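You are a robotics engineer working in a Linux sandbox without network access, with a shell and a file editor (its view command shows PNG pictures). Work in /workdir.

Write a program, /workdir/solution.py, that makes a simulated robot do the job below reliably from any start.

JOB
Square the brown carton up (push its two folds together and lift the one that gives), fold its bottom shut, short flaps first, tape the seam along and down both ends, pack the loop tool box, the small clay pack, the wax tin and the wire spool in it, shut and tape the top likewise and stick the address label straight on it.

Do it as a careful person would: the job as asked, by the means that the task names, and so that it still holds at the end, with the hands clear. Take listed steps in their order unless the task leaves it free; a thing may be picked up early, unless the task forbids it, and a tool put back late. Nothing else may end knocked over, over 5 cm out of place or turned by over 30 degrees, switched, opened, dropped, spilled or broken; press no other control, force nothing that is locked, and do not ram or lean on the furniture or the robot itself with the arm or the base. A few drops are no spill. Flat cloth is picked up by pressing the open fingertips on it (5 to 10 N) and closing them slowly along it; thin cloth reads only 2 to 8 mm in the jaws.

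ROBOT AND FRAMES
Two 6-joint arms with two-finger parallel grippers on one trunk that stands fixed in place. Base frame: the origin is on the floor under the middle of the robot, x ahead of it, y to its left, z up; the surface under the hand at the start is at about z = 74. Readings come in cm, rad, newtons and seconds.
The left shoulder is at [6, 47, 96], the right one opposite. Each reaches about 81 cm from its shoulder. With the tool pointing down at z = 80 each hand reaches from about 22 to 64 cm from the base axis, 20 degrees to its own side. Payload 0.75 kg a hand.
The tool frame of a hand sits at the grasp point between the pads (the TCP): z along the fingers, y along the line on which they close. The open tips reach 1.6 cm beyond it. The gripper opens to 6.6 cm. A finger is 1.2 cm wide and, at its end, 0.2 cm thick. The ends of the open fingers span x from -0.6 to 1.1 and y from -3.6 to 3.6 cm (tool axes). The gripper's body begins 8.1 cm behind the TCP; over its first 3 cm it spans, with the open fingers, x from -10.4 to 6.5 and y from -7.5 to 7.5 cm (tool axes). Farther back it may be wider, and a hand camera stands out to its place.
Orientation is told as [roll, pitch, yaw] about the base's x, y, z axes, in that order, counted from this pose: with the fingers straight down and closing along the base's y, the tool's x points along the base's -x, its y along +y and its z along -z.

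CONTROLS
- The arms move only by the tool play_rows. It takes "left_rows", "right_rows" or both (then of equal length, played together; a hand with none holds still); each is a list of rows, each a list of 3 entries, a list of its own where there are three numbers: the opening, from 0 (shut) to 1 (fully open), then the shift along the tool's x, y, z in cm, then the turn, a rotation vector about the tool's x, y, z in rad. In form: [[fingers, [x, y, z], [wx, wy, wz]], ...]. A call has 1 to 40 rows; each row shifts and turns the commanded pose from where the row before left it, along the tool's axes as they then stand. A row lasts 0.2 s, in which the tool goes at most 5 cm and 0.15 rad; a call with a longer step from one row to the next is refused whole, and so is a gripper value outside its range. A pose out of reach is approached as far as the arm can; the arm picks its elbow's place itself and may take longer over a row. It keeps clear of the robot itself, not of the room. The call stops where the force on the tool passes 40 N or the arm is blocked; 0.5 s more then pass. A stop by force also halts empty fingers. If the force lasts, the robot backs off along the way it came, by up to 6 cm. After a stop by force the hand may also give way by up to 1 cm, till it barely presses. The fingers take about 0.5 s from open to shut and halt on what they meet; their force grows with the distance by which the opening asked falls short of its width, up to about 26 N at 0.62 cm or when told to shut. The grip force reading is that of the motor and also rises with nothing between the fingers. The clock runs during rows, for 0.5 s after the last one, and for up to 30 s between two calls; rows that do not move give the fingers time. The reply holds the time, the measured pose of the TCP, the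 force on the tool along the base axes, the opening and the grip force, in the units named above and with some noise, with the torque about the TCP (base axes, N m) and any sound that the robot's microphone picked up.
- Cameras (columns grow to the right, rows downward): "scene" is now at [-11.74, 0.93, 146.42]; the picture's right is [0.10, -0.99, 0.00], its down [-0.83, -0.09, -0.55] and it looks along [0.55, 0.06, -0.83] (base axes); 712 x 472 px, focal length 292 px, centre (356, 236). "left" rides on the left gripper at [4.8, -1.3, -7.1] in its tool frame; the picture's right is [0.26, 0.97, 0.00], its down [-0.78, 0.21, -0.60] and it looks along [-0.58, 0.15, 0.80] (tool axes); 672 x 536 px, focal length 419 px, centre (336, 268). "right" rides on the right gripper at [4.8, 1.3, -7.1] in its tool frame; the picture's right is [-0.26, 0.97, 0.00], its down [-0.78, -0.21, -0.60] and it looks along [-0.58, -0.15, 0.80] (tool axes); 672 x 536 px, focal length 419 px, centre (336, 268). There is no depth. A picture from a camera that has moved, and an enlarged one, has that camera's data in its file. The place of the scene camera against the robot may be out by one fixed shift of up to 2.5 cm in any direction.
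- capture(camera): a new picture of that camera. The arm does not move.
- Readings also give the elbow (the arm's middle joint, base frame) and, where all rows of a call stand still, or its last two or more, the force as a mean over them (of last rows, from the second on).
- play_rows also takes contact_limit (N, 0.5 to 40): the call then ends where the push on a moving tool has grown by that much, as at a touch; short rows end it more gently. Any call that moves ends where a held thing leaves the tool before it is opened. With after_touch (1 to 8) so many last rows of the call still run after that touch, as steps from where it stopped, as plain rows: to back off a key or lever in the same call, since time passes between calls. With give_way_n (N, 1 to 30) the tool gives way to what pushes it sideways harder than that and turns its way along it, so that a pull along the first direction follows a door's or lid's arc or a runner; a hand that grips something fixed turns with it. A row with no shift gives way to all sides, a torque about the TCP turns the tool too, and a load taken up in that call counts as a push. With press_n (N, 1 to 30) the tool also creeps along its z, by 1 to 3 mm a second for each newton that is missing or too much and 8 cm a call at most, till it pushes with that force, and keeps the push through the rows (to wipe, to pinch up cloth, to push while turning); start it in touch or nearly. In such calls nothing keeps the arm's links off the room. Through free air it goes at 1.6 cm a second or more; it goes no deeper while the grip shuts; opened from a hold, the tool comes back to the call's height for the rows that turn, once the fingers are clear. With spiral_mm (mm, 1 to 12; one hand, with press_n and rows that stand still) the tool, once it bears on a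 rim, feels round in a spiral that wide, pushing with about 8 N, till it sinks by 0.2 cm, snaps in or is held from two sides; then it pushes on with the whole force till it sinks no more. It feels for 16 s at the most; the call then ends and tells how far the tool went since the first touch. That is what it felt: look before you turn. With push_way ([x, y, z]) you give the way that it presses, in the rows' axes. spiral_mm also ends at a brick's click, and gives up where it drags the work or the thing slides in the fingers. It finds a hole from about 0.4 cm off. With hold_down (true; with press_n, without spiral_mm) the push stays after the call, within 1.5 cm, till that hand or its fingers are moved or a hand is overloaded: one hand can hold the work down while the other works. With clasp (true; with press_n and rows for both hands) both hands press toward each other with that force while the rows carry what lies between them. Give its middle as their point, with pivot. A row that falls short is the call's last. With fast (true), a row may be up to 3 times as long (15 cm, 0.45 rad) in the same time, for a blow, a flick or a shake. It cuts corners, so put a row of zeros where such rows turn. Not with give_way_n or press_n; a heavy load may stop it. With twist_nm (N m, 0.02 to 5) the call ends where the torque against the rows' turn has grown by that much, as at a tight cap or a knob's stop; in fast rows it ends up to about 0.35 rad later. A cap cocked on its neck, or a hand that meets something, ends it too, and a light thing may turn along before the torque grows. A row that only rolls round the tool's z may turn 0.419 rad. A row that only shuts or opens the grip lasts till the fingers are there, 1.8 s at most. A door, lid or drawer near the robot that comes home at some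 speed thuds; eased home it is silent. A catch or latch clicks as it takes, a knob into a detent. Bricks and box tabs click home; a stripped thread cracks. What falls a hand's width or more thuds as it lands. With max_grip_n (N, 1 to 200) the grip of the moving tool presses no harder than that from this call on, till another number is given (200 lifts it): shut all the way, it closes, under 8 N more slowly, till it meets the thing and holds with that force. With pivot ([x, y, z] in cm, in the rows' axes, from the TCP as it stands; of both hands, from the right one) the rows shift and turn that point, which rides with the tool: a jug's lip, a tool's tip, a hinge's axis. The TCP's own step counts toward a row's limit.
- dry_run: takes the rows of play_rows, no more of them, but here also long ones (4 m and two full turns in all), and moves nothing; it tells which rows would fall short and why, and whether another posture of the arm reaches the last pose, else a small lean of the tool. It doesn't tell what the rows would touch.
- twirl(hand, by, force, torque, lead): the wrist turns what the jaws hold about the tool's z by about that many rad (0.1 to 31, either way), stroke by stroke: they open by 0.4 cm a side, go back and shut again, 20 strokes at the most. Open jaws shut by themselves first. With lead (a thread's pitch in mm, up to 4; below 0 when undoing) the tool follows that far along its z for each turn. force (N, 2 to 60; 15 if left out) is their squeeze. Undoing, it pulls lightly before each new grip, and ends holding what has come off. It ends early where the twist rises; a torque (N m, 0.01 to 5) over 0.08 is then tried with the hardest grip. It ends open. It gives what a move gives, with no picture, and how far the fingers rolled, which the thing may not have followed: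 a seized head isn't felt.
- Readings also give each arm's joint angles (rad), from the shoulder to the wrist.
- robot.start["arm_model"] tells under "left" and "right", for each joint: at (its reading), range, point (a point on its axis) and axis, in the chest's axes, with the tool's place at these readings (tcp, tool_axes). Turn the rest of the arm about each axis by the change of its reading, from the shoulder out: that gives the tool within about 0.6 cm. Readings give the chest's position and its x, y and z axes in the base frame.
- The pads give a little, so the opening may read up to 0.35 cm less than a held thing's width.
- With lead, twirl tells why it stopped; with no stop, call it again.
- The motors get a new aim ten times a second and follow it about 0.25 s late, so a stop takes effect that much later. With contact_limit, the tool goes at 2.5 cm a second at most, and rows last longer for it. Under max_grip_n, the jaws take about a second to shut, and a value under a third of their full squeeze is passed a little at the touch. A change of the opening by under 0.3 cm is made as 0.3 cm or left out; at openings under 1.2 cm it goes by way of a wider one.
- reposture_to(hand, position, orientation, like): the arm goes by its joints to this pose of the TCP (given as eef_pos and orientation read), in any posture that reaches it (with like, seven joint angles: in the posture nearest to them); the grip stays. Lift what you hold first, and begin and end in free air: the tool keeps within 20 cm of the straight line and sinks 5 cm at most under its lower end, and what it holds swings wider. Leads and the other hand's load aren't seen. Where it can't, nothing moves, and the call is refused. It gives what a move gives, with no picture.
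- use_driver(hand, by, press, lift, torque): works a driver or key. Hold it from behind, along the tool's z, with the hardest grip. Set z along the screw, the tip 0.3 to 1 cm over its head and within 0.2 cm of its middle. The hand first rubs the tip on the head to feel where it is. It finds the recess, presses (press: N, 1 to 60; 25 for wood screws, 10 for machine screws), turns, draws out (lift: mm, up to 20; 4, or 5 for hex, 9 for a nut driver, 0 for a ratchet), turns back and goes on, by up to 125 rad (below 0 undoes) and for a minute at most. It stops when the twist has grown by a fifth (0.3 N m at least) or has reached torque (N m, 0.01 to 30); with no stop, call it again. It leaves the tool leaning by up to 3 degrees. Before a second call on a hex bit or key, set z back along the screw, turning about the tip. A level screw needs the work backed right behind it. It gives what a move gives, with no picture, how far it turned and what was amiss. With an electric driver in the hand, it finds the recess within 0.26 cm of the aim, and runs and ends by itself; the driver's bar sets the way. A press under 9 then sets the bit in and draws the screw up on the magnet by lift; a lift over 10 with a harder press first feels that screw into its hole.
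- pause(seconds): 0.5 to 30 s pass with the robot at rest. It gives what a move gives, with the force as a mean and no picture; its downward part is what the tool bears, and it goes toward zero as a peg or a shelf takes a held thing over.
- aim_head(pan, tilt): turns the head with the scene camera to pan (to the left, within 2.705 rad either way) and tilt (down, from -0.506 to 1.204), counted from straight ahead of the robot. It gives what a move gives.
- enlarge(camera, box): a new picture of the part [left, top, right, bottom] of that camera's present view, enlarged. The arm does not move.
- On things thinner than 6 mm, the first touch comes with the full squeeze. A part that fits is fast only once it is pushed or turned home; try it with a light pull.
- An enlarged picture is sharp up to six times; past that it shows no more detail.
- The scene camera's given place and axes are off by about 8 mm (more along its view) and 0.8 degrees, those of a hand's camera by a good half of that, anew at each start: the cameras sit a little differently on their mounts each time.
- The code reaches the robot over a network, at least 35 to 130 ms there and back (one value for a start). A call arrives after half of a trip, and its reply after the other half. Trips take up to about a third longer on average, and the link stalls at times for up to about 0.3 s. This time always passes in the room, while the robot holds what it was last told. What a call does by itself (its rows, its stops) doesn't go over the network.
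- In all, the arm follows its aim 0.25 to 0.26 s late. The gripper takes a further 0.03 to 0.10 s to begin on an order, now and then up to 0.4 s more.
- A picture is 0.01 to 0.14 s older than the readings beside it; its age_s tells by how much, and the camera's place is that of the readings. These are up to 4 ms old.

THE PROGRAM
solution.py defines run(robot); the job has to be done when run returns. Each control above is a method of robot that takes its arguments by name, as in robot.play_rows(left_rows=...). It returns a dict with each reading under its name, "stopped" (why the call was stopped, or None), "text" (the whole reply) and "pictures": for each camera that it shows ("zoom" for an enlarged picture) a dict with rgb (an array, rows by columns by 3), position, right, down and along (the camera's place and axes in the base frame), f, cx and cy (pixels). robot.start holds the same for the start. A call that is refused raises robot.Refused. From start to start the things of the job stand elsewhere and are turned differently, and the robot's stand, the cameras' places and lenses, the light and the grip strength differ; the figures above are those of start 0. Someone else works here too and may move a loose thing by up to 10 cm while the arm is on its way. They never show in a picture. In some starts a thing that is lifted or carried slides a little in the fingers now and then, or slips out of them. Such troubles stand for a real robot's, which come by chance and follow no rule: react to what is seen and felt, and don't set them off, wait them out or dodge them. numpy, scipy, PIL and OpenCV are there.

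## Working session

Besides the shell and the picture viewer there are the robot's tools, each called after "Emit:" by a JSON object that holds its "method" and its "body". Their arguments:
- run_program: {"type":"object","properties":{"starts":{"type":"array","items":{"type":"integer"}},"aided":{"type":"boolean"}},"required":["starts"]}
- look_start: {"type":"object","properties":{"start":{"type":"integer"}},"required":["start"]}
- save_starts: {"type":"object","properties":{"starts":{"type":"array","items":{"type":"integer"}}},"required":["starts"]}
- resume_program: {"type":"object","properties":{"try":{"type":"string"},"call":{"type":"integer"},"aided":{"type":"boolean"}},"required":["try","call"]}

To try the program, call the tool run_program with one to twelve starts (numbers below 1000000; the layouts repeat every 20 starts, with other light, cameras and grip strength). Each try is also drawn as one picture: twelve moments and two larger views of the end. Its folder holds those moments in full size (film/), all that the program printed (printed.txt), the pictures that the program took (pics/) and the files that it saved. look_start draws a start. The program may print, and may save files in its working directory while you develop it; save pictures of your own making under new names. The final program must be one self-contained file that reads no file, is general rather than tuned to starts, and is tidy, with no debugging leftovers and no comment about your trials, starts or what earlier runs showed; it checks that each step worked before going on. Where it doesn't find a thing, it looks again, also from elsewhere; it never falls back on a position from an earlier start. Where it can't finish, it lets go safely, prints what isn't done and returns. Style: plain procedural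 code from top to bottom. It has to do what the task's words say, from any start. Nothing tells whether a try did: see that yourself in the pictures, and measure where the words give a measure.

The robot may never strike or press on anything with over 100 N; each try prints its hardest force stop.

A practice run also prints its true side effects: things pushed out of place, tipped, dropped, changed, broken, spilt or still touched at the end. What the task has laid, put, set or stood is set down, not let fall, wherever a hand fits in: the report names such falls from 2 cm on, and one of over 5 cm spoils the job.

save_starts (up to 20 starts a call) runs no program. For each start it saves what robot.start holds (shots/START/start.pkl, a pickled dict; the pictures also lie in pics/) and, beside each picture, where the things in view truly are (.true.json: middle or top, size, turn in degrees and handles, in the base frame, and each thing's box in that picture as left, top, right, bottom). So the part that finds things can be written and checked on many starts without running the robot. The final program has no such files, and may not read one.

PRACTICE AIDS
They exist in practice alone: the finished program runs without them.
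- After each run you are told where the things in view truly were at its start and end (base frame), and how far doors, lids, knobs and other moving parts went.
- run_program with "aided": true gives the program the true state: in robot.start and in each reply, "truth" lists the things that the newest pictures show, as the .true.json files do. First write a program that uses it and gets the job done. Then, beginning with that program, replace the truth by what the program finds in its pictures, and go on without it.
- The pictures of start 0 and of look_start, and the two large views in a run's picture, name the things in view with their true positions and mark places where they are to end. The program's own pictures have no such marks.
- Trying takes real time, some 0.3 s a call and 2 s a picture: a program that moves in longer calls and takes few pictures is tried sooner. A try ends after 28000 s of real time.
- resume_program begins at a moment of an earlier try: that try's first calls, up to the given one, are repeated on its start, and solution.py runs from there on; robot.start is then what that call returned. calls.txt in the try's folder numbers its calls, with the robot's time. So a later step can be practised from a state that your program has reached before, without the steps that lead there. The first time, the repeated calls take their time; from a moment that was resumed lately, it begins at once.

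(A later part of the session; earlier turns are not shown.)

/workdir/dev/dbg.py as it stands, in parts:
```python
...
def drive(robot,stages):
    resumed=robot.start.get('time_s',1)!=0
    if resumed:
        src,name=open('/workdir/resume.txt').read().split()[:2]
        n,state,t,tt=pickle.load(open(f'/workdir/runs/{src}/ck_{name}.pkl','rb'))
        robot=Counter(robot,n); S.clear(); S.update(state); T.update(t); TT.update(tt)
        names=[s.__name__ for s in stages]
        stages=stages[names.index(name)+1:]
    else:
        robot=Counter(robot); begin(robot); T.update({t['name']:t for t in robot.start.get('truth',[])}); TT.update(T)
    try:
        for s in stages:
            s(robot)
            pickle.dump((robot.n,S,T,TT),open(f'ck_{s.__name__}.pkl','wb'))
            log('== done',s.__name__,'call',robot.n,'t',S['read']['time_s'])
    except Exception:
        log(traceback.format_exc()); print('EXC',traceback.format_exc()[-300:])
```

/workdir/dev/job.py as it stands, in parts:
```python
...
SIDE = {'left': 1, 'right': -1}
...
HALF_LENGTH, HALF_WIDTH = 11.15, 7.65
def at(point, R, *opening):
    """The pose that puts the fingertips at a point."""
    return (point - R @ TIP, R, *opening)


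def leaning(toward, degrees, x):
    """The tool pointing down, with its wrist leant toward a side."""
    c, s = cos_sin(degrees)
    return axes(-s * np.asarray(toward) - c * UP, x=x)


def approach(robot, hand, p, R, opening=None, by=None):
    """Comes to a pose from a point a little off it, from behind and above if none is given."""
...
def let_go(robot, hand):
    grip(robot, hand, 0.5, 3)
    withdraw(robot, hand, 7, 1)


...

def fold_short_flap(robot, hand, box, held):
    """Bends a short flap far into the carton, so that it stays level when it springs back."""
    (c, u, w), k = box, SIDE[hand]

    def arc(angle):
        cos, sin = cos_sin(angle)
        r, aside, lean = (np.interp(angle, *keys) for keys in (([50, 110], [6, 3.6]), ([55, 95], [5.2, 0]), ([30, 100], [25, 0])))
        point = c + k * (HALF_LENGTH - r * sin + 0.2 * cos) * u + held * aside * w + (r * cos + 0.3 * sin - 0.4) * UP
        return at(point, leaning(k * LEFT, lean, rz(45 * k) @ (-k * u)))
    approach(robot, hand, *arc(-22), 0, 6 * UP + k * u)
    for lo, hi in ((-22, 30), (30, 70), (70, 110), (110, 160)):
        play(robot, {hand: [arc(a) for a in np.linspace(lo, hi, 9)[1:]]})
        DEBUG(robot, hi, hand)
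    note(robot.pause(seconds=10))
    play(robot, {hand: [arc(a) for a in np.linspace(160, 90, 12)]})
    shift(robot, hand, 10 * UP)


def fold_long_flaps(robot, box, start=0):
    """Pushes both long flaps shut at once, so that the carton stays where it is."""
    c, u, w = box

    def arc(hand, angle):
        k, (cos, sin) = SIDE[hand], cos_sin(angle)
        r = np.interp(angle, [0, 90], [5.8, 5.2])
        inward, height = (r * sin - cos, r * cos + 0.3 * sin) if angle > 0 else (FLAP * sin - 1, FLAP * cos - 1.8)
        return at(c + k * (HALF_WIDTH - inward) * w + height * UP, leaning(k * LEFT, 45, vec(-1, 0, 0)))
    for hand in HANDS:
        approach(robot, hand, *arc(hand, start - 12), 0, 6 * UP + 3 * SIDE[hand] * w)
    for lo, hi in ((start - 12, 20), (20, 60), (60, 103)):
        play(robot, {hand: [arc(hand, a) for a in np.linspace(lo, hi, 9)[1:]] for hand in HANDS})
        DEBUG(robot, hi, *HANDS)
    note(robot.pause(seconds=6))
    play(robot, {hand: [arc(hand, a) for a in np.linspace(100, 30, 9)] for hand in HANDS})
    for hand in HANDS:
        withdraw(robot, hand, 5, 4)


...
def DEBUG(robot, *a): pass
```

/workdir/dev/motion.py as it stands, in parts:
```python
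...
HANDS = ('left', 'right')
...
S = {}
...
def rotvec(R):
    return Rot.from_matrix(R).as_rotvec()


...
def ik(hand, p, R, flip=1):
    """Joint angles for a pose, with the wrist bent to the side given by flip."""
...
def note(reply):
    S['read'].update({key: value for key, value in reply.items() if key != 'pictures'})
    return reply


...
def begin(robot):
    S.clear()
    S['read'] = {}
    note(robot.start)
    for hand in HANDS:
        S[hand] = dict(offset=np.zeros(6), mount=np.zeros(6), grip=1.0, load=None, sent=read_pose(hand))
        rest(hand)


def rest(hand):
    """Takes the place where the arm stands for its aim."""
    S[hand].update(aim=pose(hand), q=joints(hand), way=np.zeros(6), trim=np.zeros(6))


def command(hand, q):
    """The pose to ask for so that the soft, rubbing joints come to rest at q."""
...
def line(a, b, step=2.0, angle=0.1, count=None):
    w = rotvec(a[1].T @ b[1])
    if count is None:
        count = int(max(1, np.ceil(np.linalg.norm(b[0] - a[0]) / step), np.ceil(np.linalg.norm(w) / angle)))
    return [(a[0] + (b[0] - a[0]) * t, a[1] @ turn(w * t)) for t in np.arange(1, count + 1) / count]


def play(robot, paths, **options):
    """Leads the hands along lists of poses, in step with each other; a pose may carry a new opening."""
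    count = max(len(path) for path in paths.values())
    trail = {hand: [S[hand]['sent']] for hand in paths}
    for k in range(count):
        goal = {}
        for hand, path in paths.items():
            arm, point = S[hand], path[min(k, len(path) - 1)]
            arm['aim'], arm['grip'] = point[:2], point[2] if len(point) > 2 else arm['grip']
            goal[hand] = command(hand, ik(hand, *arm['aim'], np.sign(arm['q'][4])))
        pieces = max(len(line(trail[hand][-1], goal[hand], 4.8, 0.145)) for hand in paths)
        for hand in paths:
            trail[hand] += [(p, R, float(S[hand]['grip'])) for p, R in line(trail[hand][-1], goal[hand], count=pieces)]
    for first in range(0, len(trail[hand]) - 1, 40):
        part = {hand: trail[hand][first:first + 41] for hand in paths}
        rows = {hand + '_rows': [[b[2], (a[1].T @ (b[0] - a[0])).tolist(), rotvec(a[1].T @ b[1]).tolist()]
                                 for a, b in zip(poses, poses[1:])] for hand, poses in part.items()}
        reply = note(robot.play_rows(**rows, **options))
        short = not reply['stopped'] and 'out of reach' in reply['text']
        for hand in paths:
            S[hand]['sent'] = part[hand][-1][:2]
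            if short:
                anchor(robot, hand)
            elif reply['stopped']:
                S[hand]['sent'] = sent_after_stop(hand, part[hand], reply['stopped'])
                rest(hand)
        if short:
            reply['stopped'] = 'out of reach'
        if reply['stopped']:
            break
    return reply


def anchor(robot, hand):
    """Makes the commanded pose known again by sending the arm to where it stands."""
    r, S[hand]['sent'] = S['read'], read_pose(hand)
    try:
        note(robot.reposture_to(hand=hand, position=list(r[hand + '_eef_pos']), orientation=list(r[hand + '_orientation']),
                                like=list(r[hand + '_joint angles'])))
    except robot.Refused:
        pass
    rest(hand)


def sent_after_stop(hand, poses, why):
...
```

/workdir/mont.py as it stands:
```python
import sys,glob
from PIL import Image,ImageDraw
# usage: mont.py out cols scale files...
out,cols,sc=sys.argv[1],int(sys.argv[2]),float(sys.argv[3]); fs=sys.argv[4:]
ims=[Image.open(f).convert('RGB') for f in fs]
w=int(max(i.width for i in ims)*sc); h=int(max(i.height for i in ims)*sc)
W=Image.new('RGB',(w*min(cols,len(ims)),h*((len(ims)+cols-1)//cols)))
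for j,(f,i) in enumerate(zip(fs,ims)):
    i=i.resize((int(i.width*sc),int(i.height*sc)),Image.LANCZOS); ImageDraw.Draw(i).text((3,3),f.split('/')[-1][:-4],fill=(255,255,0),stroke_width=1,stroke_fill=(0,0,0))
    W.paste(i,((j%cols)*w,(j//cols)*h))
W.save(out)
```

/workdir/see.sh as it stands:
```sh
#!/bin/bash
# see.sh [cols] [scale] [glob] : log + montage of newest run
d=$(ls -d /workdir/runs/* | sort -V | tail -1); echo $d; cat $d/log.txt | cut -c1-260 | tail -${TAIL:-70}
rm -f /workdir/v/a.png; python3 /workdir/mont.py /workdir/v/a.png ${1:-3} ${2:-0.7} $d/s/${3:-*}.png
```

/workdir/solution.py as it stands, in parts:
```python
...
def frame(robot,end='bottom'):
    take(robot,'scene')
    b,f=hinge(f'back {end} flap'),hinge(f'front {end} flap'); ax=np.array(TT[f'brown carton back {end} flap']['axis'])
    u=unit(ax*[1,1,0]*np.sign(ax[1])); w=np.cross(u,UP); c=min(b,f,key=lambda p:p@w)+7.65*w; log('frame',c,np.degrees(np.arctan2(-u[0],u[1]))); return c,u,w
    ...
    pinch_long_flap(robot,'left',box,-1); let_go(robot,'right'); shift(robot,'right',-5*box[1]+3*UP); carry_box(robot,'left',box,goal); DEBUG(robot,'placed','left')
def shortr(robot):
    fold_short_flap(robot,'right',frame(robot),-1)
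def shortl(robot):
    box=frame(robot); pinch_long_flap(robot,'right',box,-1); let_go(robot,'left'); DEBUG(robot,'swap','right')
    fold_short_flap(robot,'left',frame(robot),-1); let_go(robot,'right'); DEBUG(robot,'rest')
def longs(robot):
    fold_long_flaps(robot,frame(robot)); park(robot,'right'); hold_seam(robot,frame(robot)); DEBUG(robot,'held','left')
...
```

```bash
cd /workdir && ./see.sh 4 0.55
```

```text
/workdir/runs/055_start6
frame [ 36.59 -11.82  91.3 ] 15.004920382860224
placed l tip [26.5 -4.2 96.1] e [-0.2 -0.1  0. ] er [-0. -0. -0.] F [ 0. -1.  3.] w 0.24 q [ 1.3  0.3  1.6 -0.3  0.7  0.4]
placed bb=0 fb=-0 lb=0 rb=0 ft=1 lt=0 bw=103 lw=77 rw=77 ([35.3, -4.6, 90.8], -56.0)
== done place call 157 t 212.6
frame [36.28 -4.27 91.4 ] 33.530469667133104
30 r tip [ 37.8 -15.4  96.6] e [ 1.2 -1.3  0.2] er [-1. -1. -1.] F [ 8. -9.  9.] w 0.0 q [0.6 0.1 1.7 0.4 1.  2.3]
30 bb=0 fb=-0 lb=0 rb=13 ft=1 rt=0 bw=82 lw=98 rw=98 ([35.3, -4.3, 90.6], -55.0)
70 r tip [ 38.9 -12.9  94.2] e [ 1.8 -1.5  1.2] er [ 0. -2. -2.] F [  2. -15.   9.] w 0.0 q [0.8 0.3 1.5 0.1 1.2 2.5]
70 bb=0 fb=-5 lb=0 rb=30 ft=1 rt=0 bw=78 lw=102 rw=102 ([35.2, -4.2, 90.6], -56.0)
110 r tip [ 42.1 -11.6  91.7] e [ 1.5 -0.9  1.6] er [ 0. -2. -1.] F [ 8. -3. 15.] w 0.0 q [ 0.8  0.5  1.2 -0.   1.3  2.6]
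110 bb=0 fb=-5 lb=0 rb=38 ft=-4 rt=0 bw=80 lw=100 rw=100 ([35.3, -3.6, 90.6], -52.0)
160 r tip [ 42.6 -11.4  91.6] e [0.8 0.9 3.9] er [ 3. -4.  0.] F [ 4.  6. 39.] w 0.0 q [ 0.8  0.5  1.3 -0.   1.3  2.5]
160 bb=0 fb=-4 lb=0 rb=31 ft=-6 rt=0 bw=81 lw=99 rw=99 ([35.5, -3.4, 90.6], -52.0)
== done shortr call 171 t 245.8
frame [36.28 -4.37 92.  ] 33.530469667133104
swap r tip [ 32.5 -12.7  96.8] e [-0.1 -0.  -0.2] er [-1.  0. -0.] F [-1. -1.  2.] w 0.24 q [0.6 0.2 1.7 0.6 1.3 1.4]
swap bb=0 fb=0 lb=0 rb=18 ft=1 rt=0 bw=87 lw=93 rw=93 ([35.2, -4.6, 91.0], -57.0)
frame [36.2  -4.31 91.6 ] 33.2152514937372
30 l tip [27.  -0.  97.2] e [-0.2  0.2  0.6] er [-0.  0. -0.] F [-9. 13.  2.] w 0.0 q [ 1.1  0.3  1.5  0.3  1.  -2.4]
30 bb=-2 fb=-2 lb=19 rb=18 ft=1 lt=0 bw=104 lw=76 rw=76 ([35.8, -5.0, 90.7], -57.0)
70 l tip [29.5 -1.5 95.6] e [-0.5 -0.6  2.3] er [-3. -1. -1.] F [-8.  8. 13.] w 0.0 q [ 1.1  0.5  1.2  0.1  1.2 -2.3]
70 bb=-2 fb=-5 lb=42 rb=18 ft=-4 lt=0 bw=99 lw=81 rw=81 ([36.9, -5.5, 90.6], -61.0)
110 l tip [31.7  1.6 91.4] e [-0.3 -0.5  1.2] er [-2. -0. -0.] F [  3. -10.   7.] w 0.0 q [ 1.1  0.6  1.1  0.   1.4 -2.3]
110 bb=-1 fb=-1 lb=86 rb=18 ft=0 lt=0 bw=90 lw=90 rw=90 ([36.2, -4.9, 90.7], -61.0)
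160 l tip [31.1  2.5 90.5] e [ 0.2 -1.3  2.6] er [-4. -2. -0.] F [  6. -17.  12.] w 0.0 q [ 1.1  0.5  1.3  0.   1.3 -2.3]
160 bb=-1 fb=-2 lb=102 rb=18 ft=2 lt=0 bw=88 lw=92 rw=92 ([35.6, -4.3, 90.8], -60.0)
rest l tip [ 31.8   0.9 101.9] e [-0.1 -0.1  0.4] er [-0.  0. -0.] F [-4.  8. -3.] w 0.0 q [ 1.   0.6  0.8  0.   1.7 -2.3]
rest r tip [ 34.7 -15.9 103.2] e [-0.1  0.1 -0.6] er [-1.  0. -0.] F [ 0. -0. -4.] w 3.33 q [0.5 0.2 1.5 0.6 1.5 1.5]
rest bb=-1 fb=0 lb=65 rb=18 lt=0 rt=0 bw=93 lw=87 rw=87 ([35.4, -4.5, 90.6], -58.0)
== done shortl call 199 t 294.6
frame [36.39 -4.25 91.2 ] 31.9447527762034
20 l tip [43.9  0.4 96.6] e [1.8 1.2 0. ] er [ 1. -1.  2.] F [15.  1.  1.] w 0.0 q [0.7 0.5 1.3 0.7 0.9 0.4]
20 r tip [30.  -7.8 96.8] e [-0.7 -0.1  0.2] er [-0. -0.  1.] F [-15. -11.   4.] w 0.0 q [0.8 0.1 2.  0.9 0.7 0.2]
20 bb=2 fb=3 lb=65 rb=18 bt=4 ft=0 bw=92 lw=88 rw=88 ([36.1, -4.0, 90.6], -60.0)
  [208] STOP stopped in row 8 (right hand): the force on the tool passed its limit at 40 N (the readings are from after the stop); the commanded pose is now the me
60 l tip [46.3  2.1 96.2] e [0. 0. 0.] er [0. 0. 0.] F [-3.  4. -1.] w 0.0 q [0.7 0.5 1.4 0.8 0.8 0.4]
60 r tip [31.9 -5.9 96. ] e [0. 0. 0.] er [0. 0. 0.] F [-1. -1.  0.] w 0.0 q [0.8 0.1 1.9 1.  0.7 0.1]
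60 bb=2 fb=3 lb=65 rb=18 bt=5 ft=-0 bw=92 lw=88 rw=88 ([38.2, -2.2, 90.6], -61.0)
  [210] STOP stopped in row 5 (left hand): the arm was blocked (hand on something outside); the commanded pose is now the measured one
103 l tip [47.2  2.7 95.9] e [0. 0. 0.] er [0. 0. 0.] F [-3.  2. -1.] w 0.0 q [0.7 0.5 1.4 0.8 0.7 0.4]
103 r tip [32.9 -5.4 95.7] e [0. 0. 0.] er [0. 0. 0.] F [1. 1. 0.] w 0.02 q [0.8 0.2 1.9 1.  0.7 0.1]
103 bb=2 fb=3 lb=65 rb=18 bt=7 ft=-1 bw=92 lw=88 rw=88 ([39.1, -1.7, 90.6], -61.0)
  [213] STOP stopped in row 5 (left hand): the arm was blocked (hand on something outside); the commanded pose is now the measured one
frame [40.47 -1.25 91.2 ] 29.389011466320344
held l tip [37.   5.3 90.6] e [0.2 0.  0.4] er [-1. -1.  0.] F [ 1. -1.  4.] w 4.64 q [0.9 0.2 2.  0.8 0.2 2.2]
held bb=2 fb=1 lb=103 rb=18 bt=6 ft=-0 lt=1 bw=92 lw=88 ([39.4, -1.4, 90.6], -61.0)
== done longs call 222 t 342.6
```

View /workdir/v/a.png

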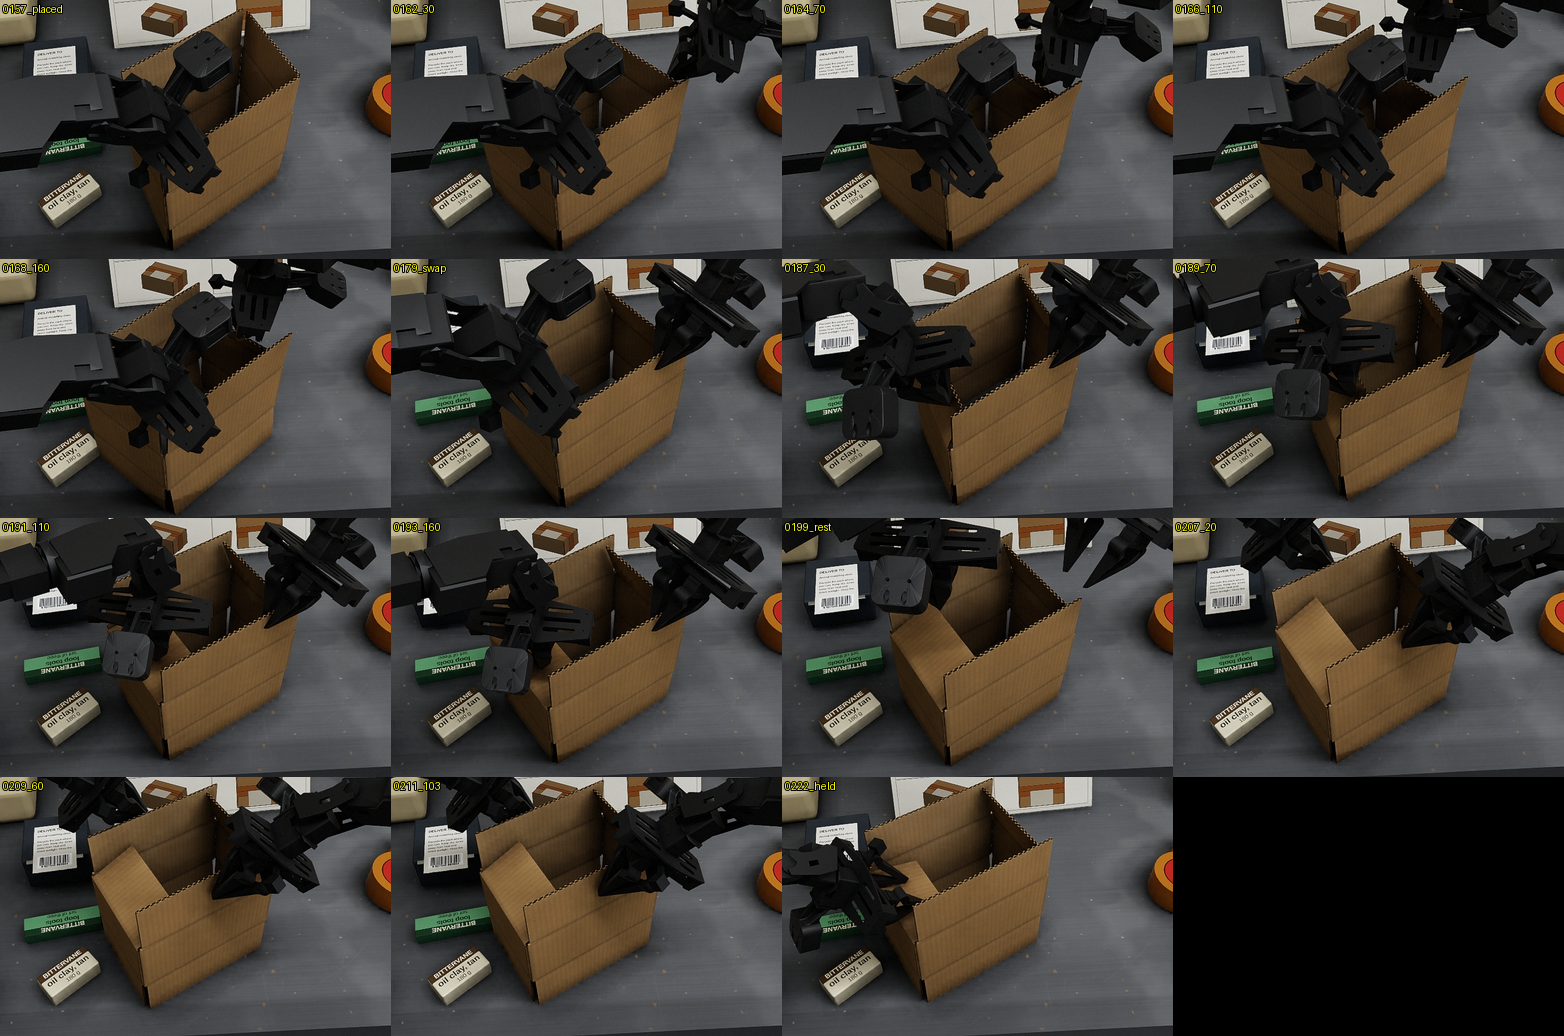

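```bash
cd /workdir && python3 - <<'E'
s=open('dev/job.py').read()
a=s.index('def fold_short_flap'); b=s.index('def fold_long_flaps')
s=s[:a]+'''def through(keys, count=5):
    """Points on the straight lines from key to key."""
    return [point for a, b in zip(keys, keys[1:]) for point in np.linspace(a, b, count + 1)[1:]]


def over_short_hinge(hand, box, inward, height, aside, lean, gap):
    """The pose that puts the inner fingertip at a place measured from the hinge of the hand's short flap."""
    (c, u, w), k = box, SIDE[hand]
    R = leaning(k * u, lean, w)
    point = c + k * (HALF_LENGTH - inward) * u + (height - 0.4) * UP - aside * w
    return at(point + gap / 2 * R[:, 1] * np.sign(k * u @ R[:, 1]), R, gap / 6.6)


def fold_short_flap(robot, hand, box):
    """Pushes a short flap in next to the near wall, then nips it against its wall so that it will stay level."""
    keys = [(-2.4, 5.8, 6.2, 30, 0), (0, 6, 6.2, 30, 0), (3.6, 5.2, 6.2, 30, 0), (5.2, 3.4, 5.5, 25, 0), (5.2, 1.7, 4.2, 15, 0),
            (5, 1.7, 2.5, 10, 6.2), (4.2, -0.6, 2.5, 10, 5.4), (3.2, -2.2, 2.5, 10, 4.2), (1.1, -2.2, 2.5, 10, 1.3)]
    approach(robot, hand, *over_short_hinge(hand, box, *keys[0]), 6 * UP + SIDE[hand] * box[1])
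    for i, j in ((0, 2), (2, 4), (4, 7), (7, 8)):
        play(robot, {hand: [over_short_hinge(hand, box, *key) for key in through(keys[i:j + 1])]})
        DEBUG(robot, j, hand)


def release_short_flaps(robot, box):
    note(robot.pause(seconds=10))
    keys = [(1.1, -2.2, 2.5, 10, 1.3), (3, -2, 2.5, 10, 4.2), (3, 2, 2.5, 10, 4.6), (1, 9, 2.5, 10, 4.6)]
    play(robot, {hand: [over_short_hinge(hand, box, *key) for key in through(keys)] for hand in HANDS})


'''+s[b:]
open('dev/job.py','w').write(s)
s=open('solution.py').read()
a=s.index('def shortr'); b=s.index('def longs')
s=s[:a]+'''def shortr(robot):
    fold_short_flap(robot,'right',frame(robot))
def shortl(robot):
    let_go(robot,'left'); box=frame(robot)
    fold_short_flap(robot,'left',box); release_short_flaps(robot,box); DEBUG(robot,'rest')
'''+s[b:]
open('solution.py','w').write(s)
E
echo "055_start6 place" > resume.txt
```

```text
(no output)
```

Emit:
{"method": "resume_program", "body": {"try": "055_start6", "call": 157, "aided": true}}

```text
start 6: the program ran to its end; ended at 319 s after 56 calls; force stops 0; side effects: kit carton back bottom is still touched; picture: runs/056_start6/film.png
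truly, at the start (base frame, cm): brown carton middle [43.0, -10.7, 74.2], turned -80.0 degrees; loop tool box middle [42.2, 18.3, 75.2], turned 100.0 degrees; brown carton inside top [38.9, -11.4, 81.8], turned -80.0 degrees; small clay pack middle [31.9, 14.1, 75.6], turned -54.0 degrees; wax tin middle [39.5, 36.2, 75.3], turned -137.0 degrees; wire spool middle [30.4, 30.6, 75.7], turned 36.0 degrees; address label middle [55.0, 20.1, 81.5], turned -83.0 degrees; brown carton left bottom flap middle [34.3, -8.7, 74.8], turned to 0.0 degrees (shut 90.0, open 0.0); lid middle [41.0, 47.5, 84.6], turned -90.0 degrees; brown carton front bottom flap middle [34.5, -12.2, 74.2], turned to 0.0 degrees (shut 90.0, open 0.0); brown carton left wall middle [42.4, -7.2, 74.8], turned to 2.0 degrees (shut 90.0, open 0.0); brown carton left top flap middle [50.5, -5.8, 74.8], turned to 0.0 degrees (shut 90.0, open 0.0); brown carton front top flap middle [51.5, -9.2, 74.2], turned to 0.0 degrees (shut 90.0, open 0.0); shellac tub middle [41.0, 47.5, 79.4], turned -90.0 degrees; brown carton back bottom flap middle [37.1, -27.0, 75.1], turned to 0.0 degrees (shut 90.0, open 0.0); brown carton back wall middle [45.6, -25.5, 75.1], turned to 178.0 degrees (shut 90.0, open 0.0)
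truly, at the end (base frame, cm): brown carton middle [57.1, -6.2, 86.4], turned 26.0 degrees; loop tool box middle [42.2, 18.4, 75.2], turned 100.0 degrees; brown carton inside top [53.7, 0.7, 90.6], turned 26.0 degrees; small clay pack middle [32.0, 16.1, 75.6], turned -51.0 degrees; wax tin middle [39.5, 36.2, 75.3], turned -137.0 degrees; wire spool middle [30.4, 30.6, 75.7], turned 36.0 degrees; address label middle [55.0, 20.1, 81.5], turned -83.0 degrees; brown carton back bottom flap middle [50.9, 7.8, 95.0], turned to 1.3 degrees (shut 90.0, open 0.0); brown carton back wall middle [50.9, 7.9, 86.4], turned to 92.4 degrees (shut 90.0, open 0.0); brown carton left bottom flap middle [47.4, -2.5, 90.1], turned to 100.1 degrees (shut 90.0, open 0.0); brown carton right bottom flap middle [61.5, 4.7, 93.5], turned to 45.5 degrees (shut 90.0, open 0.0); brown carton back top flap middle [50.7, 8.2, 77.8], turned to -5.0 degrees (shut 90.0, open 0.0); brown carton left wall middle [43.9, -4.0, 86.4], turned to 87.6 degrees (shut 90.0, open 0.0); brown carton right wall middle [64.0, 5.8, 86.4], turned to 87.6 degrees (shut 90.0, open 0.0); label feeder middle [57.6, 20.4, 77.7], turned -83.0 degrees; brown carton front bottom flap middle [57.4, -6.9, 94.9], turned to -12.0 degrees (shut 90.0, open 0.0)
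truly, parts that move: brown carton left bottom flap turns from 90 (shut) to 0 (open) degrees: 0 at the start, 0 to 158.9 on the way, 100.1 at the end; brown carton front bottom flap turns from 90 (shut) to 0 (open) degrees: 0 at the start, -27.6 to 1 on the way, -12 at the end; brown carton left wall turns from 90 (shut) to 0 (open) degrees: 2 at the start, 2 to 95.1 on the way, 87.6 at the end; brown carton left top flap turns from 90 (shut) to 0 (open) degrees: 0 at the start, 0 to 0.4 on the way, 0.4 at the end; brown carton front top flap turns from 90 (shut) to 0 (open) degrees: 0 at the start, -4.2 to 1.4 on the way, 1 at the end; brown carton back bottom flap turns from 90 (shut) to 0 (open) degrees: 0 at the start, -0.9 to 2 on the way, 1.3 at the end; brown carton back wall turns from 90 (shut) to 0 (open) degrees: 178 at the start, 84.9 to 178 on the way, 92.4 at the end; brown carton right bottom flap turns from 90 (shut) to 0 (open) degrees: 0 at the start, 0 to 80.3 on the way, 45.5 at the end
```

```bash
cd /workdir && ./see.sh 4 0.55
```

```text
/workdir/runs/056_start6
frame [36.28 -4.27 91.4 ] 33.530469667133104
2 r tip [ 35.9 -14.6  96.3] e [ 0.6 -0.6  0.1] er [-0. -1. -1.] F [ 5. -5.  2.] w 0.0 q [0.6 0.3 1.6 0.5 1.3 3. ]
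2 bb=0 fb=-1 lb=0 rb=31 ft=1 rt=0 bw=91 lw=89 rw=89 ([35.2, -4.6, 90.6], -57.0)
  [163] TEXT ['right hand out of reach, approached as far as the arm can: row 7 (row 7: joint 6 at its end (1 is at the shoulder); short by 0.4 cm and 0.035 rad)']
4 r tip [ 35.6 -12.4  94.3] e [0. 0. 0.] er [0. 0. 0.] F [ 1. -0.  5.] w 0.0 q [0.7 0.3 1.6 0.4 1.3 3.1]
4 bb=0 fb=-1 lb=0 rb=58 ft=0 rt=0 bw=91 lw=89 rw=89 ([35.3, -4.5, 90.6], -57.0)
  [166] TEXT ['right hand out of reach, approached as far as the arm can: row 1 (row 1: joint 6 at its end (1 is at the shoulder); short by 0.5 cm and 0.052 rad)']
7 r tip [ 35.7 -12.5  93.8] e [0. 0. 0.] er [0. 0. 0.] F [ 0. -1.  6.] w 1.22 q [0.7 0.3 1.6 0.4 1.3 3.1]
7 bb=0 fb=-1 lb=0 rb=62 ft=1 rt=0 bw=90 lw=90 rw=90 ([35.3, -4.5, 90.6], -57.0)
  [169] TEXT ['right hand out of reach, approached as far as the arm can: row 1 (row 1: joint 6 at its end (1 is at the shoulder); short by 0.9 cm and 0.035 rad)']
8 r tip [ 36.9 -13.1  92.4] e [0. 0. 0.] er [0. 0. 0.] F [-1. -1.  8.] w 3.6 q [0.7 0.3 1.5 0.3 1.2 3.1]
8 bb=0 fb=-1 lb=0 rb=72 ft=-1 rt=0 bw=92 lw=88 rw=88 ([35.3, -4.4, 90.6], -56.0)
== done shortr call 171 t 232.7
frame [36.34 -4.12 91.2 ] 34.00749241973228
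2 l tip [26.8 -1.3 96. ] e [-0.2 -0.   0. ] er [-0.  0. -0.] F [-5. 10.  0.] w 0.0 q [ 1.2  0.3  1.6 -0.2  0.8 -1.2]
2 bb=0 fb=-1 lb=36 rb=73 ft=-1 lt=0 rt=0 bw=92 lw=88 ([35.3, -4.6, 90.8], -56.0)
4 l tip [29.4 -1.9 93.2] e [-0.2 -0.4  0.7] er [-1. -0. -0.] F [-4.  5.  2.] w 0.0 q [ 1.1  0.5  1.3 -0.   1.1 -1.4]
4 bb=0 fb=-2 lb=69 rb=72 bt=2 ft=-1 lt=0 rt=0 bw=89 lw=91 ([35.9, -4.5, 90.6], -58.0)
7 l tip [28.9  2.5 89. ] e [ 0.2 -0.3  0.7] er [-1. -0. -0.] F [ 2. -5.  5.] w 4.25 q [ 1.1  0.4  1.5 -0.   1.  -1.4]
7 bb=0 fb=-2 lb=117 rb=72 ft=-1 lt=0 rt=0 bw=89 lw=91 ([36.0, -4.5, 90.6], -58.0)
  [183] STOP stopped in row 5 (left hand): the held thing left the tool; the commanded pose is now the measured one
8 l tip [28.4  3.3 88.7] e [0. 0. 0.] er [0. 0. 0.] F [-1.  2. -3.] w 1.17 q [ 1.1  0.4  1.5 -0.   1.  -1.4]
8 bb=0 fb=-2 lb=159 rb=72 ft=-1 lt=0 rt=0 bw=89 lw=91 ([36.0, -4.6, 90.6], -58.0)
  [186] TEXT ['right hand out of reach, approached as far as the arm can: row 2 (row 2: joint 6 at its end (1 is at the shoulder); short by 2.5 cm and 0.087 rad)']
rest l tip [28.6  3.  89. ] e [0. 0. 0.] er [0. 0. 0.] F [-1.  1.  6.] w 1.92 q [ 1.1  0.4  1.5 -0.   1.  -1.4]
rest r tip [ 38.3 -13.3  91.9] e [0. 0. 0.] er [0. 0. 0.] F [-1. -0.  8.] w 1.89 q [0.7 0.4 1.5 0.3 1.2 3.1]
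rest bb=0 fb=-2 lb=140 rb=75 ft=-4 lt=0 rt=0 bw=90 lw=90 ([36.2, -4.2, 90.6], -56.0)
== done shortl call 189 t 266.7
frame [37.18 -3.97 91.2 ] 33.530469667133104
  [191] STOP stopped in row 14 (left hand): the arm was blocked; the commanded pose is now the measured one
  [192] STOP stopped in row 11 (left hand): the arm was blocked; the commanded pose is now the measured one
  [193] STOP stopped in row 16 (left hand): the held thing left the tool; the commanded pose is now the measured one
20 l tip [42.9 -0.3 97.6] e [0.2 0.  1. ] er [-1. -0.  2.] F [ 7. -6. -0.] w 0.0 q [0.7 0.5 1.3 0.8 0.9 0.4]
20 r tip [31.7 -7.9 96.7] e [ 0.1 -0.2  0. ] er [ 0.  0. -1.] F [-5. -2. -0.] w 0.0 q [0.7 0.1 2.  0.9 0.7 0.2]
20 bb=-1 fb=-12 lb=100 rb=46 bt=1 lt=0 bw=92 lw=88 rw=88 ([53.8, 1.5, 90.6], 28.0)
60 l tip [40.6 -2.5 96.1] e [ 0.4 -0.4  1.9] er [-2. -2.  2.] F [ 4. -3.  8.] w 0.0 q [0.8 0.5 1.4 0.8 0.7 0.4]
60 r tip [34.3 -6.2 94.2] e [ 0.  -0.3  0.1] er [ 0.  0. -1.] F [-5. -5.  1.] w 0.0 q [0.7 0.2 1.9 0.9 0.7 0.1]
60 bb=-1 fb=-12 lb=100 rb=46 bt=1 ft=-0 lt=0 bw=92 lw=88 ([53.5, 1.4, 90.8], 28.0)
103 l tip [40.3 -3.6 96.3] e [ 1.  -0.8  5.9] er [-5. -5.  2.] F [ 4. -3. 30.] w 0.0 q [0.8 0.5 1.4 0.9 0.7 0.2]
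103 r tip [35.3 -5.5 90.4] e [ 0.1 -0.2  0.1] er [ 1.  0. -1.] F [1. 0. 3.] w 0.0 q [ 0.7  0.3  1.9  1.1  0.7 -0. ]
103 bb=2 fb=-12 lb=100 rb=46 bt=0 ft=1 lt=0 bw=92 lw=88 ([53.2, 0.8, 91.0], 27.0)
frame [54.86  2.03 91.2 ] -63.94650468950905
held l tip [46.4 12.5 92.7] e [-15.3   7.3   2.6] er [-7. -5. -0.] F [ 4. -0. 25.] w 4.62 q [0.5 1.  0.5 0.7 2.  1. ]
held bb=1 fb=-12 lb=100 rb=46 bt=-5 bw=92 lw=88 rw=88 ([53.7, 0.7, 90.6], 26.0)
== done longs call 213 t 318.9
```

View /workdir/v/a.png

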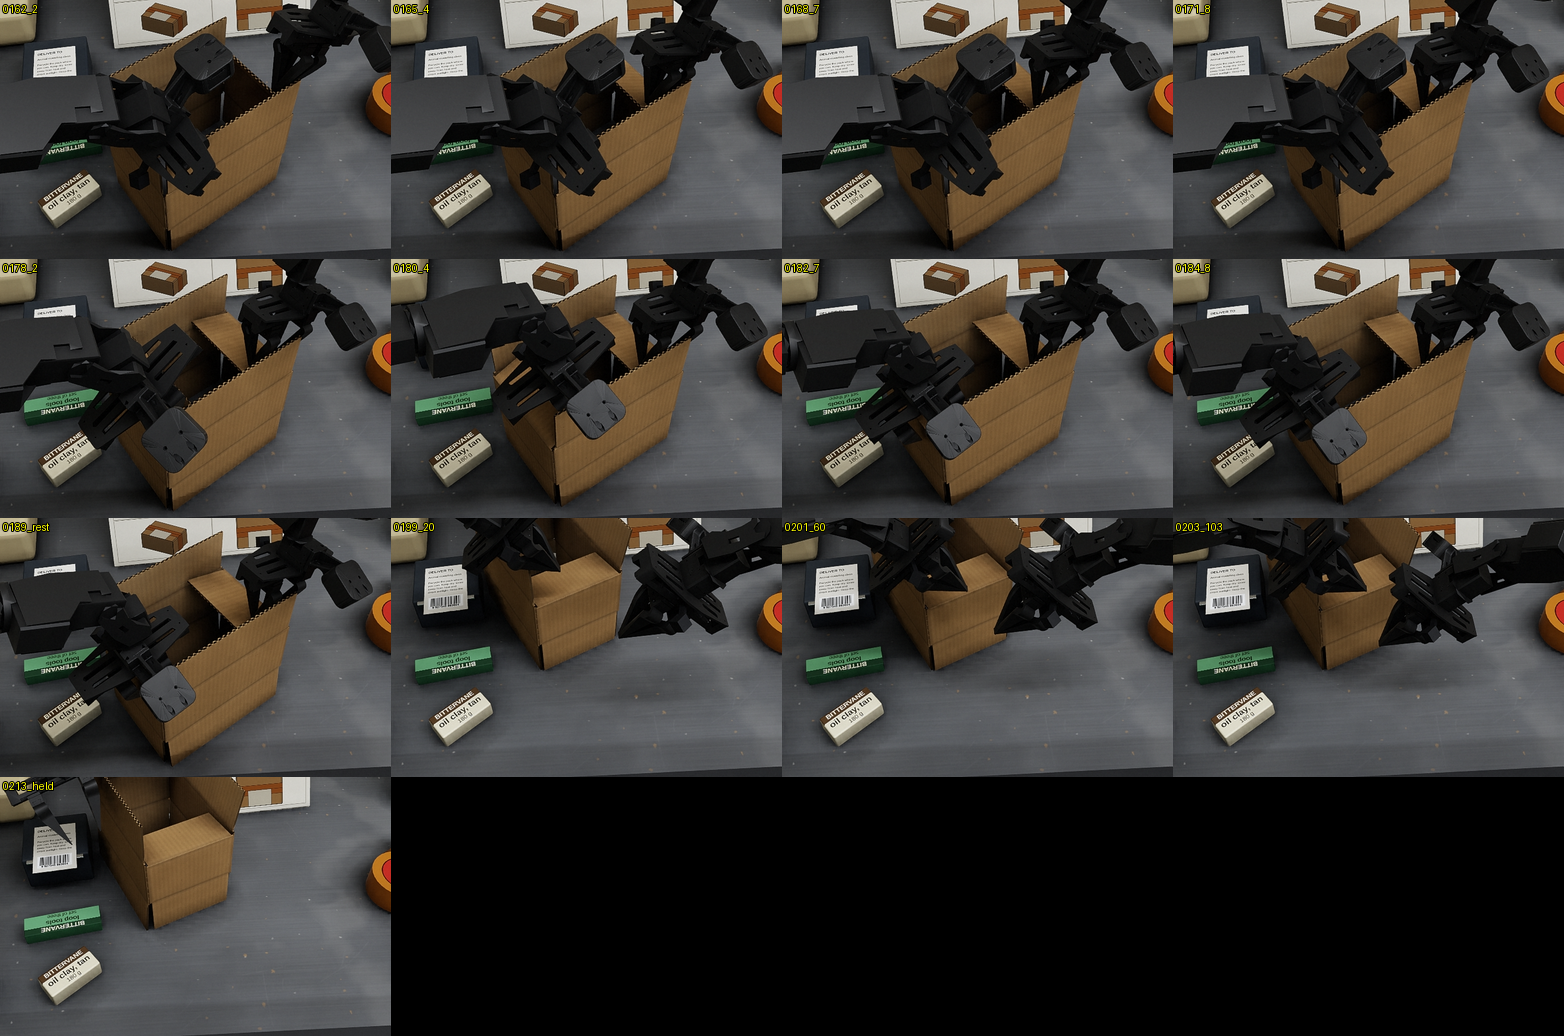

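```bash
cd /workdir && python3 - <<'E'
s=open('dev/motion.py').read()
a=s.index('def play('); b=s.index('def anchor')
s=s[:a]+'''def play(robot, paths, **options):
    """Leads the hands along lists of poses, in step with each other; a pose may carry a new opening."""
    goals = []
    for k in range(max(len(path) for path in paths.values())):
        goals.append({})
        for hand, path in paths.items():
            arm, point = S[hand], path[min(k, len(path) - 1)]
            arm['aim'], arm['grip'] = point[:2], point[2] if len(point) > 2 else arm['grip']
            goals[-1][hand] = (*command(hand, ik(hand, *arm['aim'], np.sign(arm['q'][4]))), float(np.clip(arm['grip'], 0, 1)))
    while True:
        trail, done = {hand: [S[hand]['sent']] for hand in paths}, []
        for k, goal in enumerate(goals):
            pieces = max(len(line(trail[hand][-1], goal[hand], 4.8, 0.145)) for hand in paths)
            done += [k] * (pieces - 1) + [k + 1]
            for hand in paths:
                trail[hand] += [(p, R, goal[hand][2]) for p, R in line(trail[hand][-1], goal[hand], count=pieces)]
        rows = {hand + '_rows': [[b[2], (a[1].T @ (b[0] - a[0])).tolist(), rotvec(a[1].T @ b[1]).tolist()]
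                                 for a, b in zip(poses, poses[1:41])] for hand, poses in trail.items()}
        reply = note(robot.play_rows(**rows, **options))
        why, last = reply['stopped'], min(40, len(done))
        if not why and 'out of reach' in reply['text']:
            for hand in paths:
                anchor(robot, hand)
            return 'out of reach'
        for hand in paths:
            S[hand]['sent'] = sent_after_stop(hand, trail[hand], why) if why else trail[hand][last][:2]
        if why and 'left the tool' in why and not any(S[hand]['carrying'] for hand in paths):
            row = re.search(r'row (\\d+)', why)
            goals = goals[min(done[int(row[1]) - 1 if row else last - 1], len(goals) - 1):]
        elif why:
            for hand in paths:
                rest(hand)
            return why
        else:
            goals = goals[done[last - 1]:]
            if not goals:
                return None


'''+s[b:]
s=s.replace("grip=1.0, load=None, sent","grip=1.0, load=None, carrying=False, sent")
open('dev/motion.py','w').write(s)
s=open('dev/dbg.py').read()
s=s.replace("S.update(state);","S.update(state); [S[h].setdefault('carrying',False) for h in HANDS];")
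open('dev/dbg.py','w').write(s)
s=open('dev/job.py').read()
s=s.replace("R = leaning(k * u, lean, w)","R = leaning(k * u, lean, k * w)").replace("(1.1, -2.2, 2.5, 10, 1.3)","(1.3, -2.2, 2.5, 10, 1.5)")
open('dev/job.py','w').write(s)
E
```

```text
(no output)
```

Emit:
{"method": "resume_program", "body": {"try": "055_start6", "call": 157, "aided": true}}

```text
start 6: the program ran to its end; ended at 331 s after 63 calls; force stops 0; side effects: kit carton back bottom is still touched; kit carton front bottom is still touched; picture: runs/057_start6/film.png
truly, at the start (base frame, cm): brown carton middle [43.0, -10.7, 74.2], turned -80.0 degrees; loop tool box middle [42.2, 18.3, 75.2], turned 100.0 degrees; brown carton inside top [38.9, -11.4, 81.8], turned -80.0 degrees; small clay pack middle [31.9, 14.1, 75.6], turned -54.0 degrees; wax tin middle [39.5, 36.2, 75.3], turned -137.0 degrees; wire spool middle [30.4, 30.6, 75.7], turned 36.0 degrees; address label middle [55.0, 20.1, 81.5], turned -83.0 degrees; brown carton left bottom flap middle [34.3, -8.7, 74.8], turned to 0.0 degrees (shut 90.0, open 0.0); lid middle [41.0, 47.5, 84.6], turned -90.0 degrees; brown carton front bottom flap middle [34.5, -12.2, 74.2], turned to 0.0 degrees (shut 90.0, open 0.0); brown carton left wall middle [42.4, -7.2, 74.8], turned to 2.0 degrees (shut 90.0, open 0.0); brown carton left top flap middle [50.5, -5.8, 74.8], turned to 0.0 degrees (shut 90.0, open 0.0); brown carton front top flap middle [51.5, -9.2, 74.2], turned to 0.0 degrees (shut 90.0, open 0.0); shellac tub middle [41.0, 47.5, 79.4], turned -90.0 degrees; brown carton back bottom flap middle [37.1, -27.0, 75.1], turned to 0.0 degrees (shut 90.0, open 0.0); brown carton back wall middle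 [45.6, -25.5, 75.1], turned to 178.0 degrees (shut 90.0, open 0.0)
truly, at the end (base frame, cm): brown carton middle [30.1, -8.1, 86.4], turned -54.0 degrees; loop tool box middle [42.2, 18.4, 75.2], turned 100.0 degrees; brown carton inside top [36.3, -3.6, 90.6], turned -54.0 degrees; small clay pack middle [32.0, 16.1, 75.6], turned -51.0 degrees; wax tin middle [39.5, 36.2, 75.3], turned -137.0 degrees; wire spool middle [30.4, 30.6, 75.7], turned 36.0 degrees; address label middle [55.0, 20.1, 81.5], turned -83.0 degrees; brown carton left bottom flap middle [32.0, 2.3, 90.8], turned to 90.0 degrees (shut 90.0, open 0.0); brown carton left wall middle [29.8, 5.4, 86.4], turned to 89.2 degrees (shut 90.0, open 0.0); brown carton front bottom flap middle [33.2, -5.8, 91.2], turned to 90.2 degrees (shut 90.0, open 0.0); brown carton back bottom flap middle [39.5, -1.5, 91.2], turned to 90.3 degrees (shut 90.0, open 0.0); brown carton back wall middle [42.6, 0.8, 86.4], turned to 90.8 degrees (shut 90.0, open 0.0); brown carton left top flap middle [29.8, 5.4, 78.2], turned to 0.4 degrees (shut 90.0, open 0.0); brown carton right bottom flap middle [40.7, -9.6, 90.8], turned to 90.0 degrees (shut 90.0, open 0.0); brown carton front top flap middle [30.1, -8.0, 77.8], turned to 1.5 degrees (shut 90.0, open 0.0); brown carton right wall middle [42.9, -12.7, 86.4], turned to 89.2 degrees (shut 90.0, open 0.0)
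truly, parts that move: brown carton left bottom flap turns from 90 (shut) to 0 (open) degrees: 0 at the start, 0 to 136 on the way, 90 at the end; brown carton front bottom flap turns from 90 (shut) to 0 (open) degrees: 0 at the start, -1.2 to 90.3 on the way, 90.2 at the end; brown carton left wall turns from 90 (shut) to 0 (open) degrees: 2 at the start, 2 to 93.7 on the way, 89.2 at the end; brown carton left top flap turns from 90 (shut) to 0 (open) degrees: 0 at the start, 0 to 0.4 on the way, 0.4 at the end; brown carton front top flap turns from 90 (shut) to 0 (open) degrees: 0 at the start, -1 to 3.7 on the way, 1.5 at the end; brown carton back bottom flap turns from 90 (shut) to 0 (open) degrees: 0 at the start, -1.5 to 90.3 on the way, 90.3 at the end; brown carton back wall turns from 90 (shut) to 0 (open) degrees: 178 at the start, 86.3 to 178 on the way, 90.8 at the end; brown carton right bottom flap turns from 90 (shut) to 0 (open) degrees: 0 at the start, 0 to 159.3 on the way, 90 at the end
```

```bash
cd /workdir && ./see.sh 5 0.45
```

```text
/workdir/runs/057_start6
frame [36.28 -4.27 91.4 ] 33.530469667133104
2 r tip [ 36.  -14.5  96.3] e [ 0.8 -0.5  0.1] er [-1. -0. -1.] F [ 6. -3.  2.] w 0.0 q [ 0.6  0.3  1.6  0.5  1.3 -0.1]
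2 bb=0 fb=-0 lb=0 rb=31 ft=1 rt=0 bw=91 lw=89 rw=89 ([35.3, -4.5, 90.7], -56.0)
4 r tip [ 36.2 -11.6  93.3] e [ 0.1 -0.   0.6] er [ 1. -0. -0.] F [-6. -7.  4.] w 0.0 q [0.7 0.4 1.5 0.3 1.3 0.1]
4 bb=-1 fb=-1 lb=0 rb=68 ft=0 rt=0 bw=93 lw=87 rw=87 ([35.5, -4.1, 90.6], -55.0)
7 r tip [ 39.6 -13.4  89.8] e [-0.1  0.6  1.4] er [ 1. -0. -1.] F [ 1.  4. 20.] w 4.23 q [0.7 0.4 1.5 0.2 1.2 0.1]
7 bb=-2 fb=-1 lb=0 rb=104 ft=-0 rt=0 bw=92 lw=88 rw=88 ([35.6, -4.2, 90.6], -55.0)
  [168] STOP stopped in row 5 (right hand): the held thing left the tool; the commanded pose is now the measured one
8 r tip [ 40.1 -14.2  89.6] e [0.1 0.2 1. ] er [ 1. -0.  0.] F [-2.  1.  3.] w 1.6 q [0.7 0.4 1.5 0.2 1.2 0. ]
8 bb=-2 fb=2 lb=0 rb=137 ft=-1 rt=0 bw=88 lw=92 rw=92 ([35.4, -4.1, 90.6], -54.0)
== done shortr call 170 t 230.8
frame [36.42 -3.61 91.4 ] 36.86989764584402
  [179] STOP stopped in row 10 (right hand): the held thing left the tool; the commanded pose is now the measured one
2 l tip [26.6 -1.3 96.7] e [-0.3  0.   0.5] er [-0. -0. -1.] F [-4. 10.  0.] w 0.0 q [ 1.2  0.2  1.6 -0.2  0.8 -1.2]
2 bb=-1 fb=1 lb=27 rb=136 ft=-0 rt=0 bw=94 lw=86 rw=86 ([35.7, -4.7, 90.9], -52.0)
4 l tip [29.2 -1.7 93.9] e [-0.3 -0.3  1.2] er [-2. -1. -1.] F [-4.  6.  2.] w 0.0 q [ 1.2  0.5  1.3 -0.1  1.1 -1.4]
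4 bb=-1 fb=-0 lb=59 rb=135 ft=-0 rt=0 bw=90 lw=90 rw=90 ([36.3, -4.6, 90.6], -54.0)
  [184] STOP stopped in row 11 (right hand): the held thing left the tool; the commanded pose is now the measured one
7 l tip [28.7  2.4 89.8] e [ 0.3 -0.5  1.3] er [-2. -1. -1.] F [ 2. -5.  6.] w 4.27 q [ 1.1  0.4  1.5 -0.   1.  -1.4]
7 bb=-1 fb=-0 lb=107 rb=135 lt=0 rt=0 bw=90 lw=90 rw=90 ([36.3, -4.3, 90.6], -55.0)
  [187] STOP stopped in row 5 (left hand): the held thing left the tool; the commanded pose is now the measured one
8 l tip [28.3  3.  89.6] e [ 0.2 -0.3  0.9] er [-1. -1. -1.] F [ 5. -9.  3.] w 1.55 q [ 1.1  0.4  1.5 -0.   1.  -1.4]
8 bb=-1 fb=-0 lb=136 rb=134 lt=0 rt=0 bw=91 lw=89 rw=89 ([36.1, -4.1, 90.6], -55.0)
rest l tip [26.9  4.8 99.7] e [-0.1 -0.1  0.1] er [-0. -0. -1.] F [ 0.  0. -3.] w 4.52 q [ 1.1  0.3  1.4 -0.   1.3 -1.4]
rest r tip [ 42.3 -15.4 100.3] e [ 0.4 -0.4  0.7] er [ 0. -1. -1.] F [-1.  0. -3.] w 4.52 q [0.6 0.4 1.1 0.2 1.6 0. ]
rest bb=-1 fb=1 lb=86 rb=87 lt=0 rt=0 bw=93 lw=87 rw=87 ([36.1, -3.4, 90.6], -54.0)
== done shortl call 192 t 271.7
frame [37.08 -3.1  91.2 ] 36.069409899581004
20 l tip [43.2  1.6 96.4] e [ 0.8  0.8 -0.2] er [0. 0. 1.] F [10. -3.  0.] w 0.0 q [0.7 0.5 1.4 0.8 0.9 0.3]
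20 r tip [31.4 -7.  96.8] e [-0.3  0.1  0.1] er [ 0. -0.  0.] F [-9. -8.  0.] w 0.0 q [0.8 0.1 1.9 0.9 0.7 0.2]
20 bb=9 fb=12 lb=86 rb=87 bt=2 ft=-0 bw=92 lw=88 rw=88 ([36.5, -3.3, 90.7], -54.0)
60 l tip [41.3 -0.2 95. ] e [1.4 0.8 0.8] er [-1. -1.  1.] F [7. 3. 8.] w 0.0 q [0.7 0.5 1.4 0.8 0.8 0.3]
60 r tip [33.7 -4.9 94.6] e [-0.5  0.3  0.4] er [0. 0. 0.] F [-10.  -7.   3.] w 0.0 q [0.8 0.2 1.8 0.9 0.7 0.1]
60 bb=41 fb=57 lb=88 rb=87 bt=-0 ft=4 bw=91 lw=89 rw=89 ([36.1, -3.7, 90.6], -54.0)
103 l tip [39.3 -1.8 91.5] e [ 0.3 -0.   1.1] er [-1. -0.  0.] F [ 3. -1.  9.] w 0.0 q [0.8 0.5 1.5 0.9 0.7 0.2]
103 r tip [35.4 -4.  91.5] e [0.2 0.4 1.2] er [ 1. -1. -1.] F [0. 0. 9.] w 0.0 q [0.8 0.3 1.8 1.  0.6 0. ]
103 bb=90 fb=90 lb=90 rb=90 bt=-0 ft=4 bw=91 lw=89 rw=89 ([36.1, -3.7, 90.6], -54.0)
frame [37.18 -3.3  91.2 ] 36.069409899581004
held l tip [33.   2.2 91.8] e [ 0.3 -0.6  1.6] er [-2. -1. -1.] F [-1. -0. 14.] w 4.71 q [ 1.1  0.2  2.  -0.6  0.1 -2.5]
held bb=90 fb=90 lb=90 rb=90 bt=0 ft=2 lt=0 bw=91 lw=89 ([36.3, -3.6, 90.6], -54.0)
== done longs call 220 t 331.1
```

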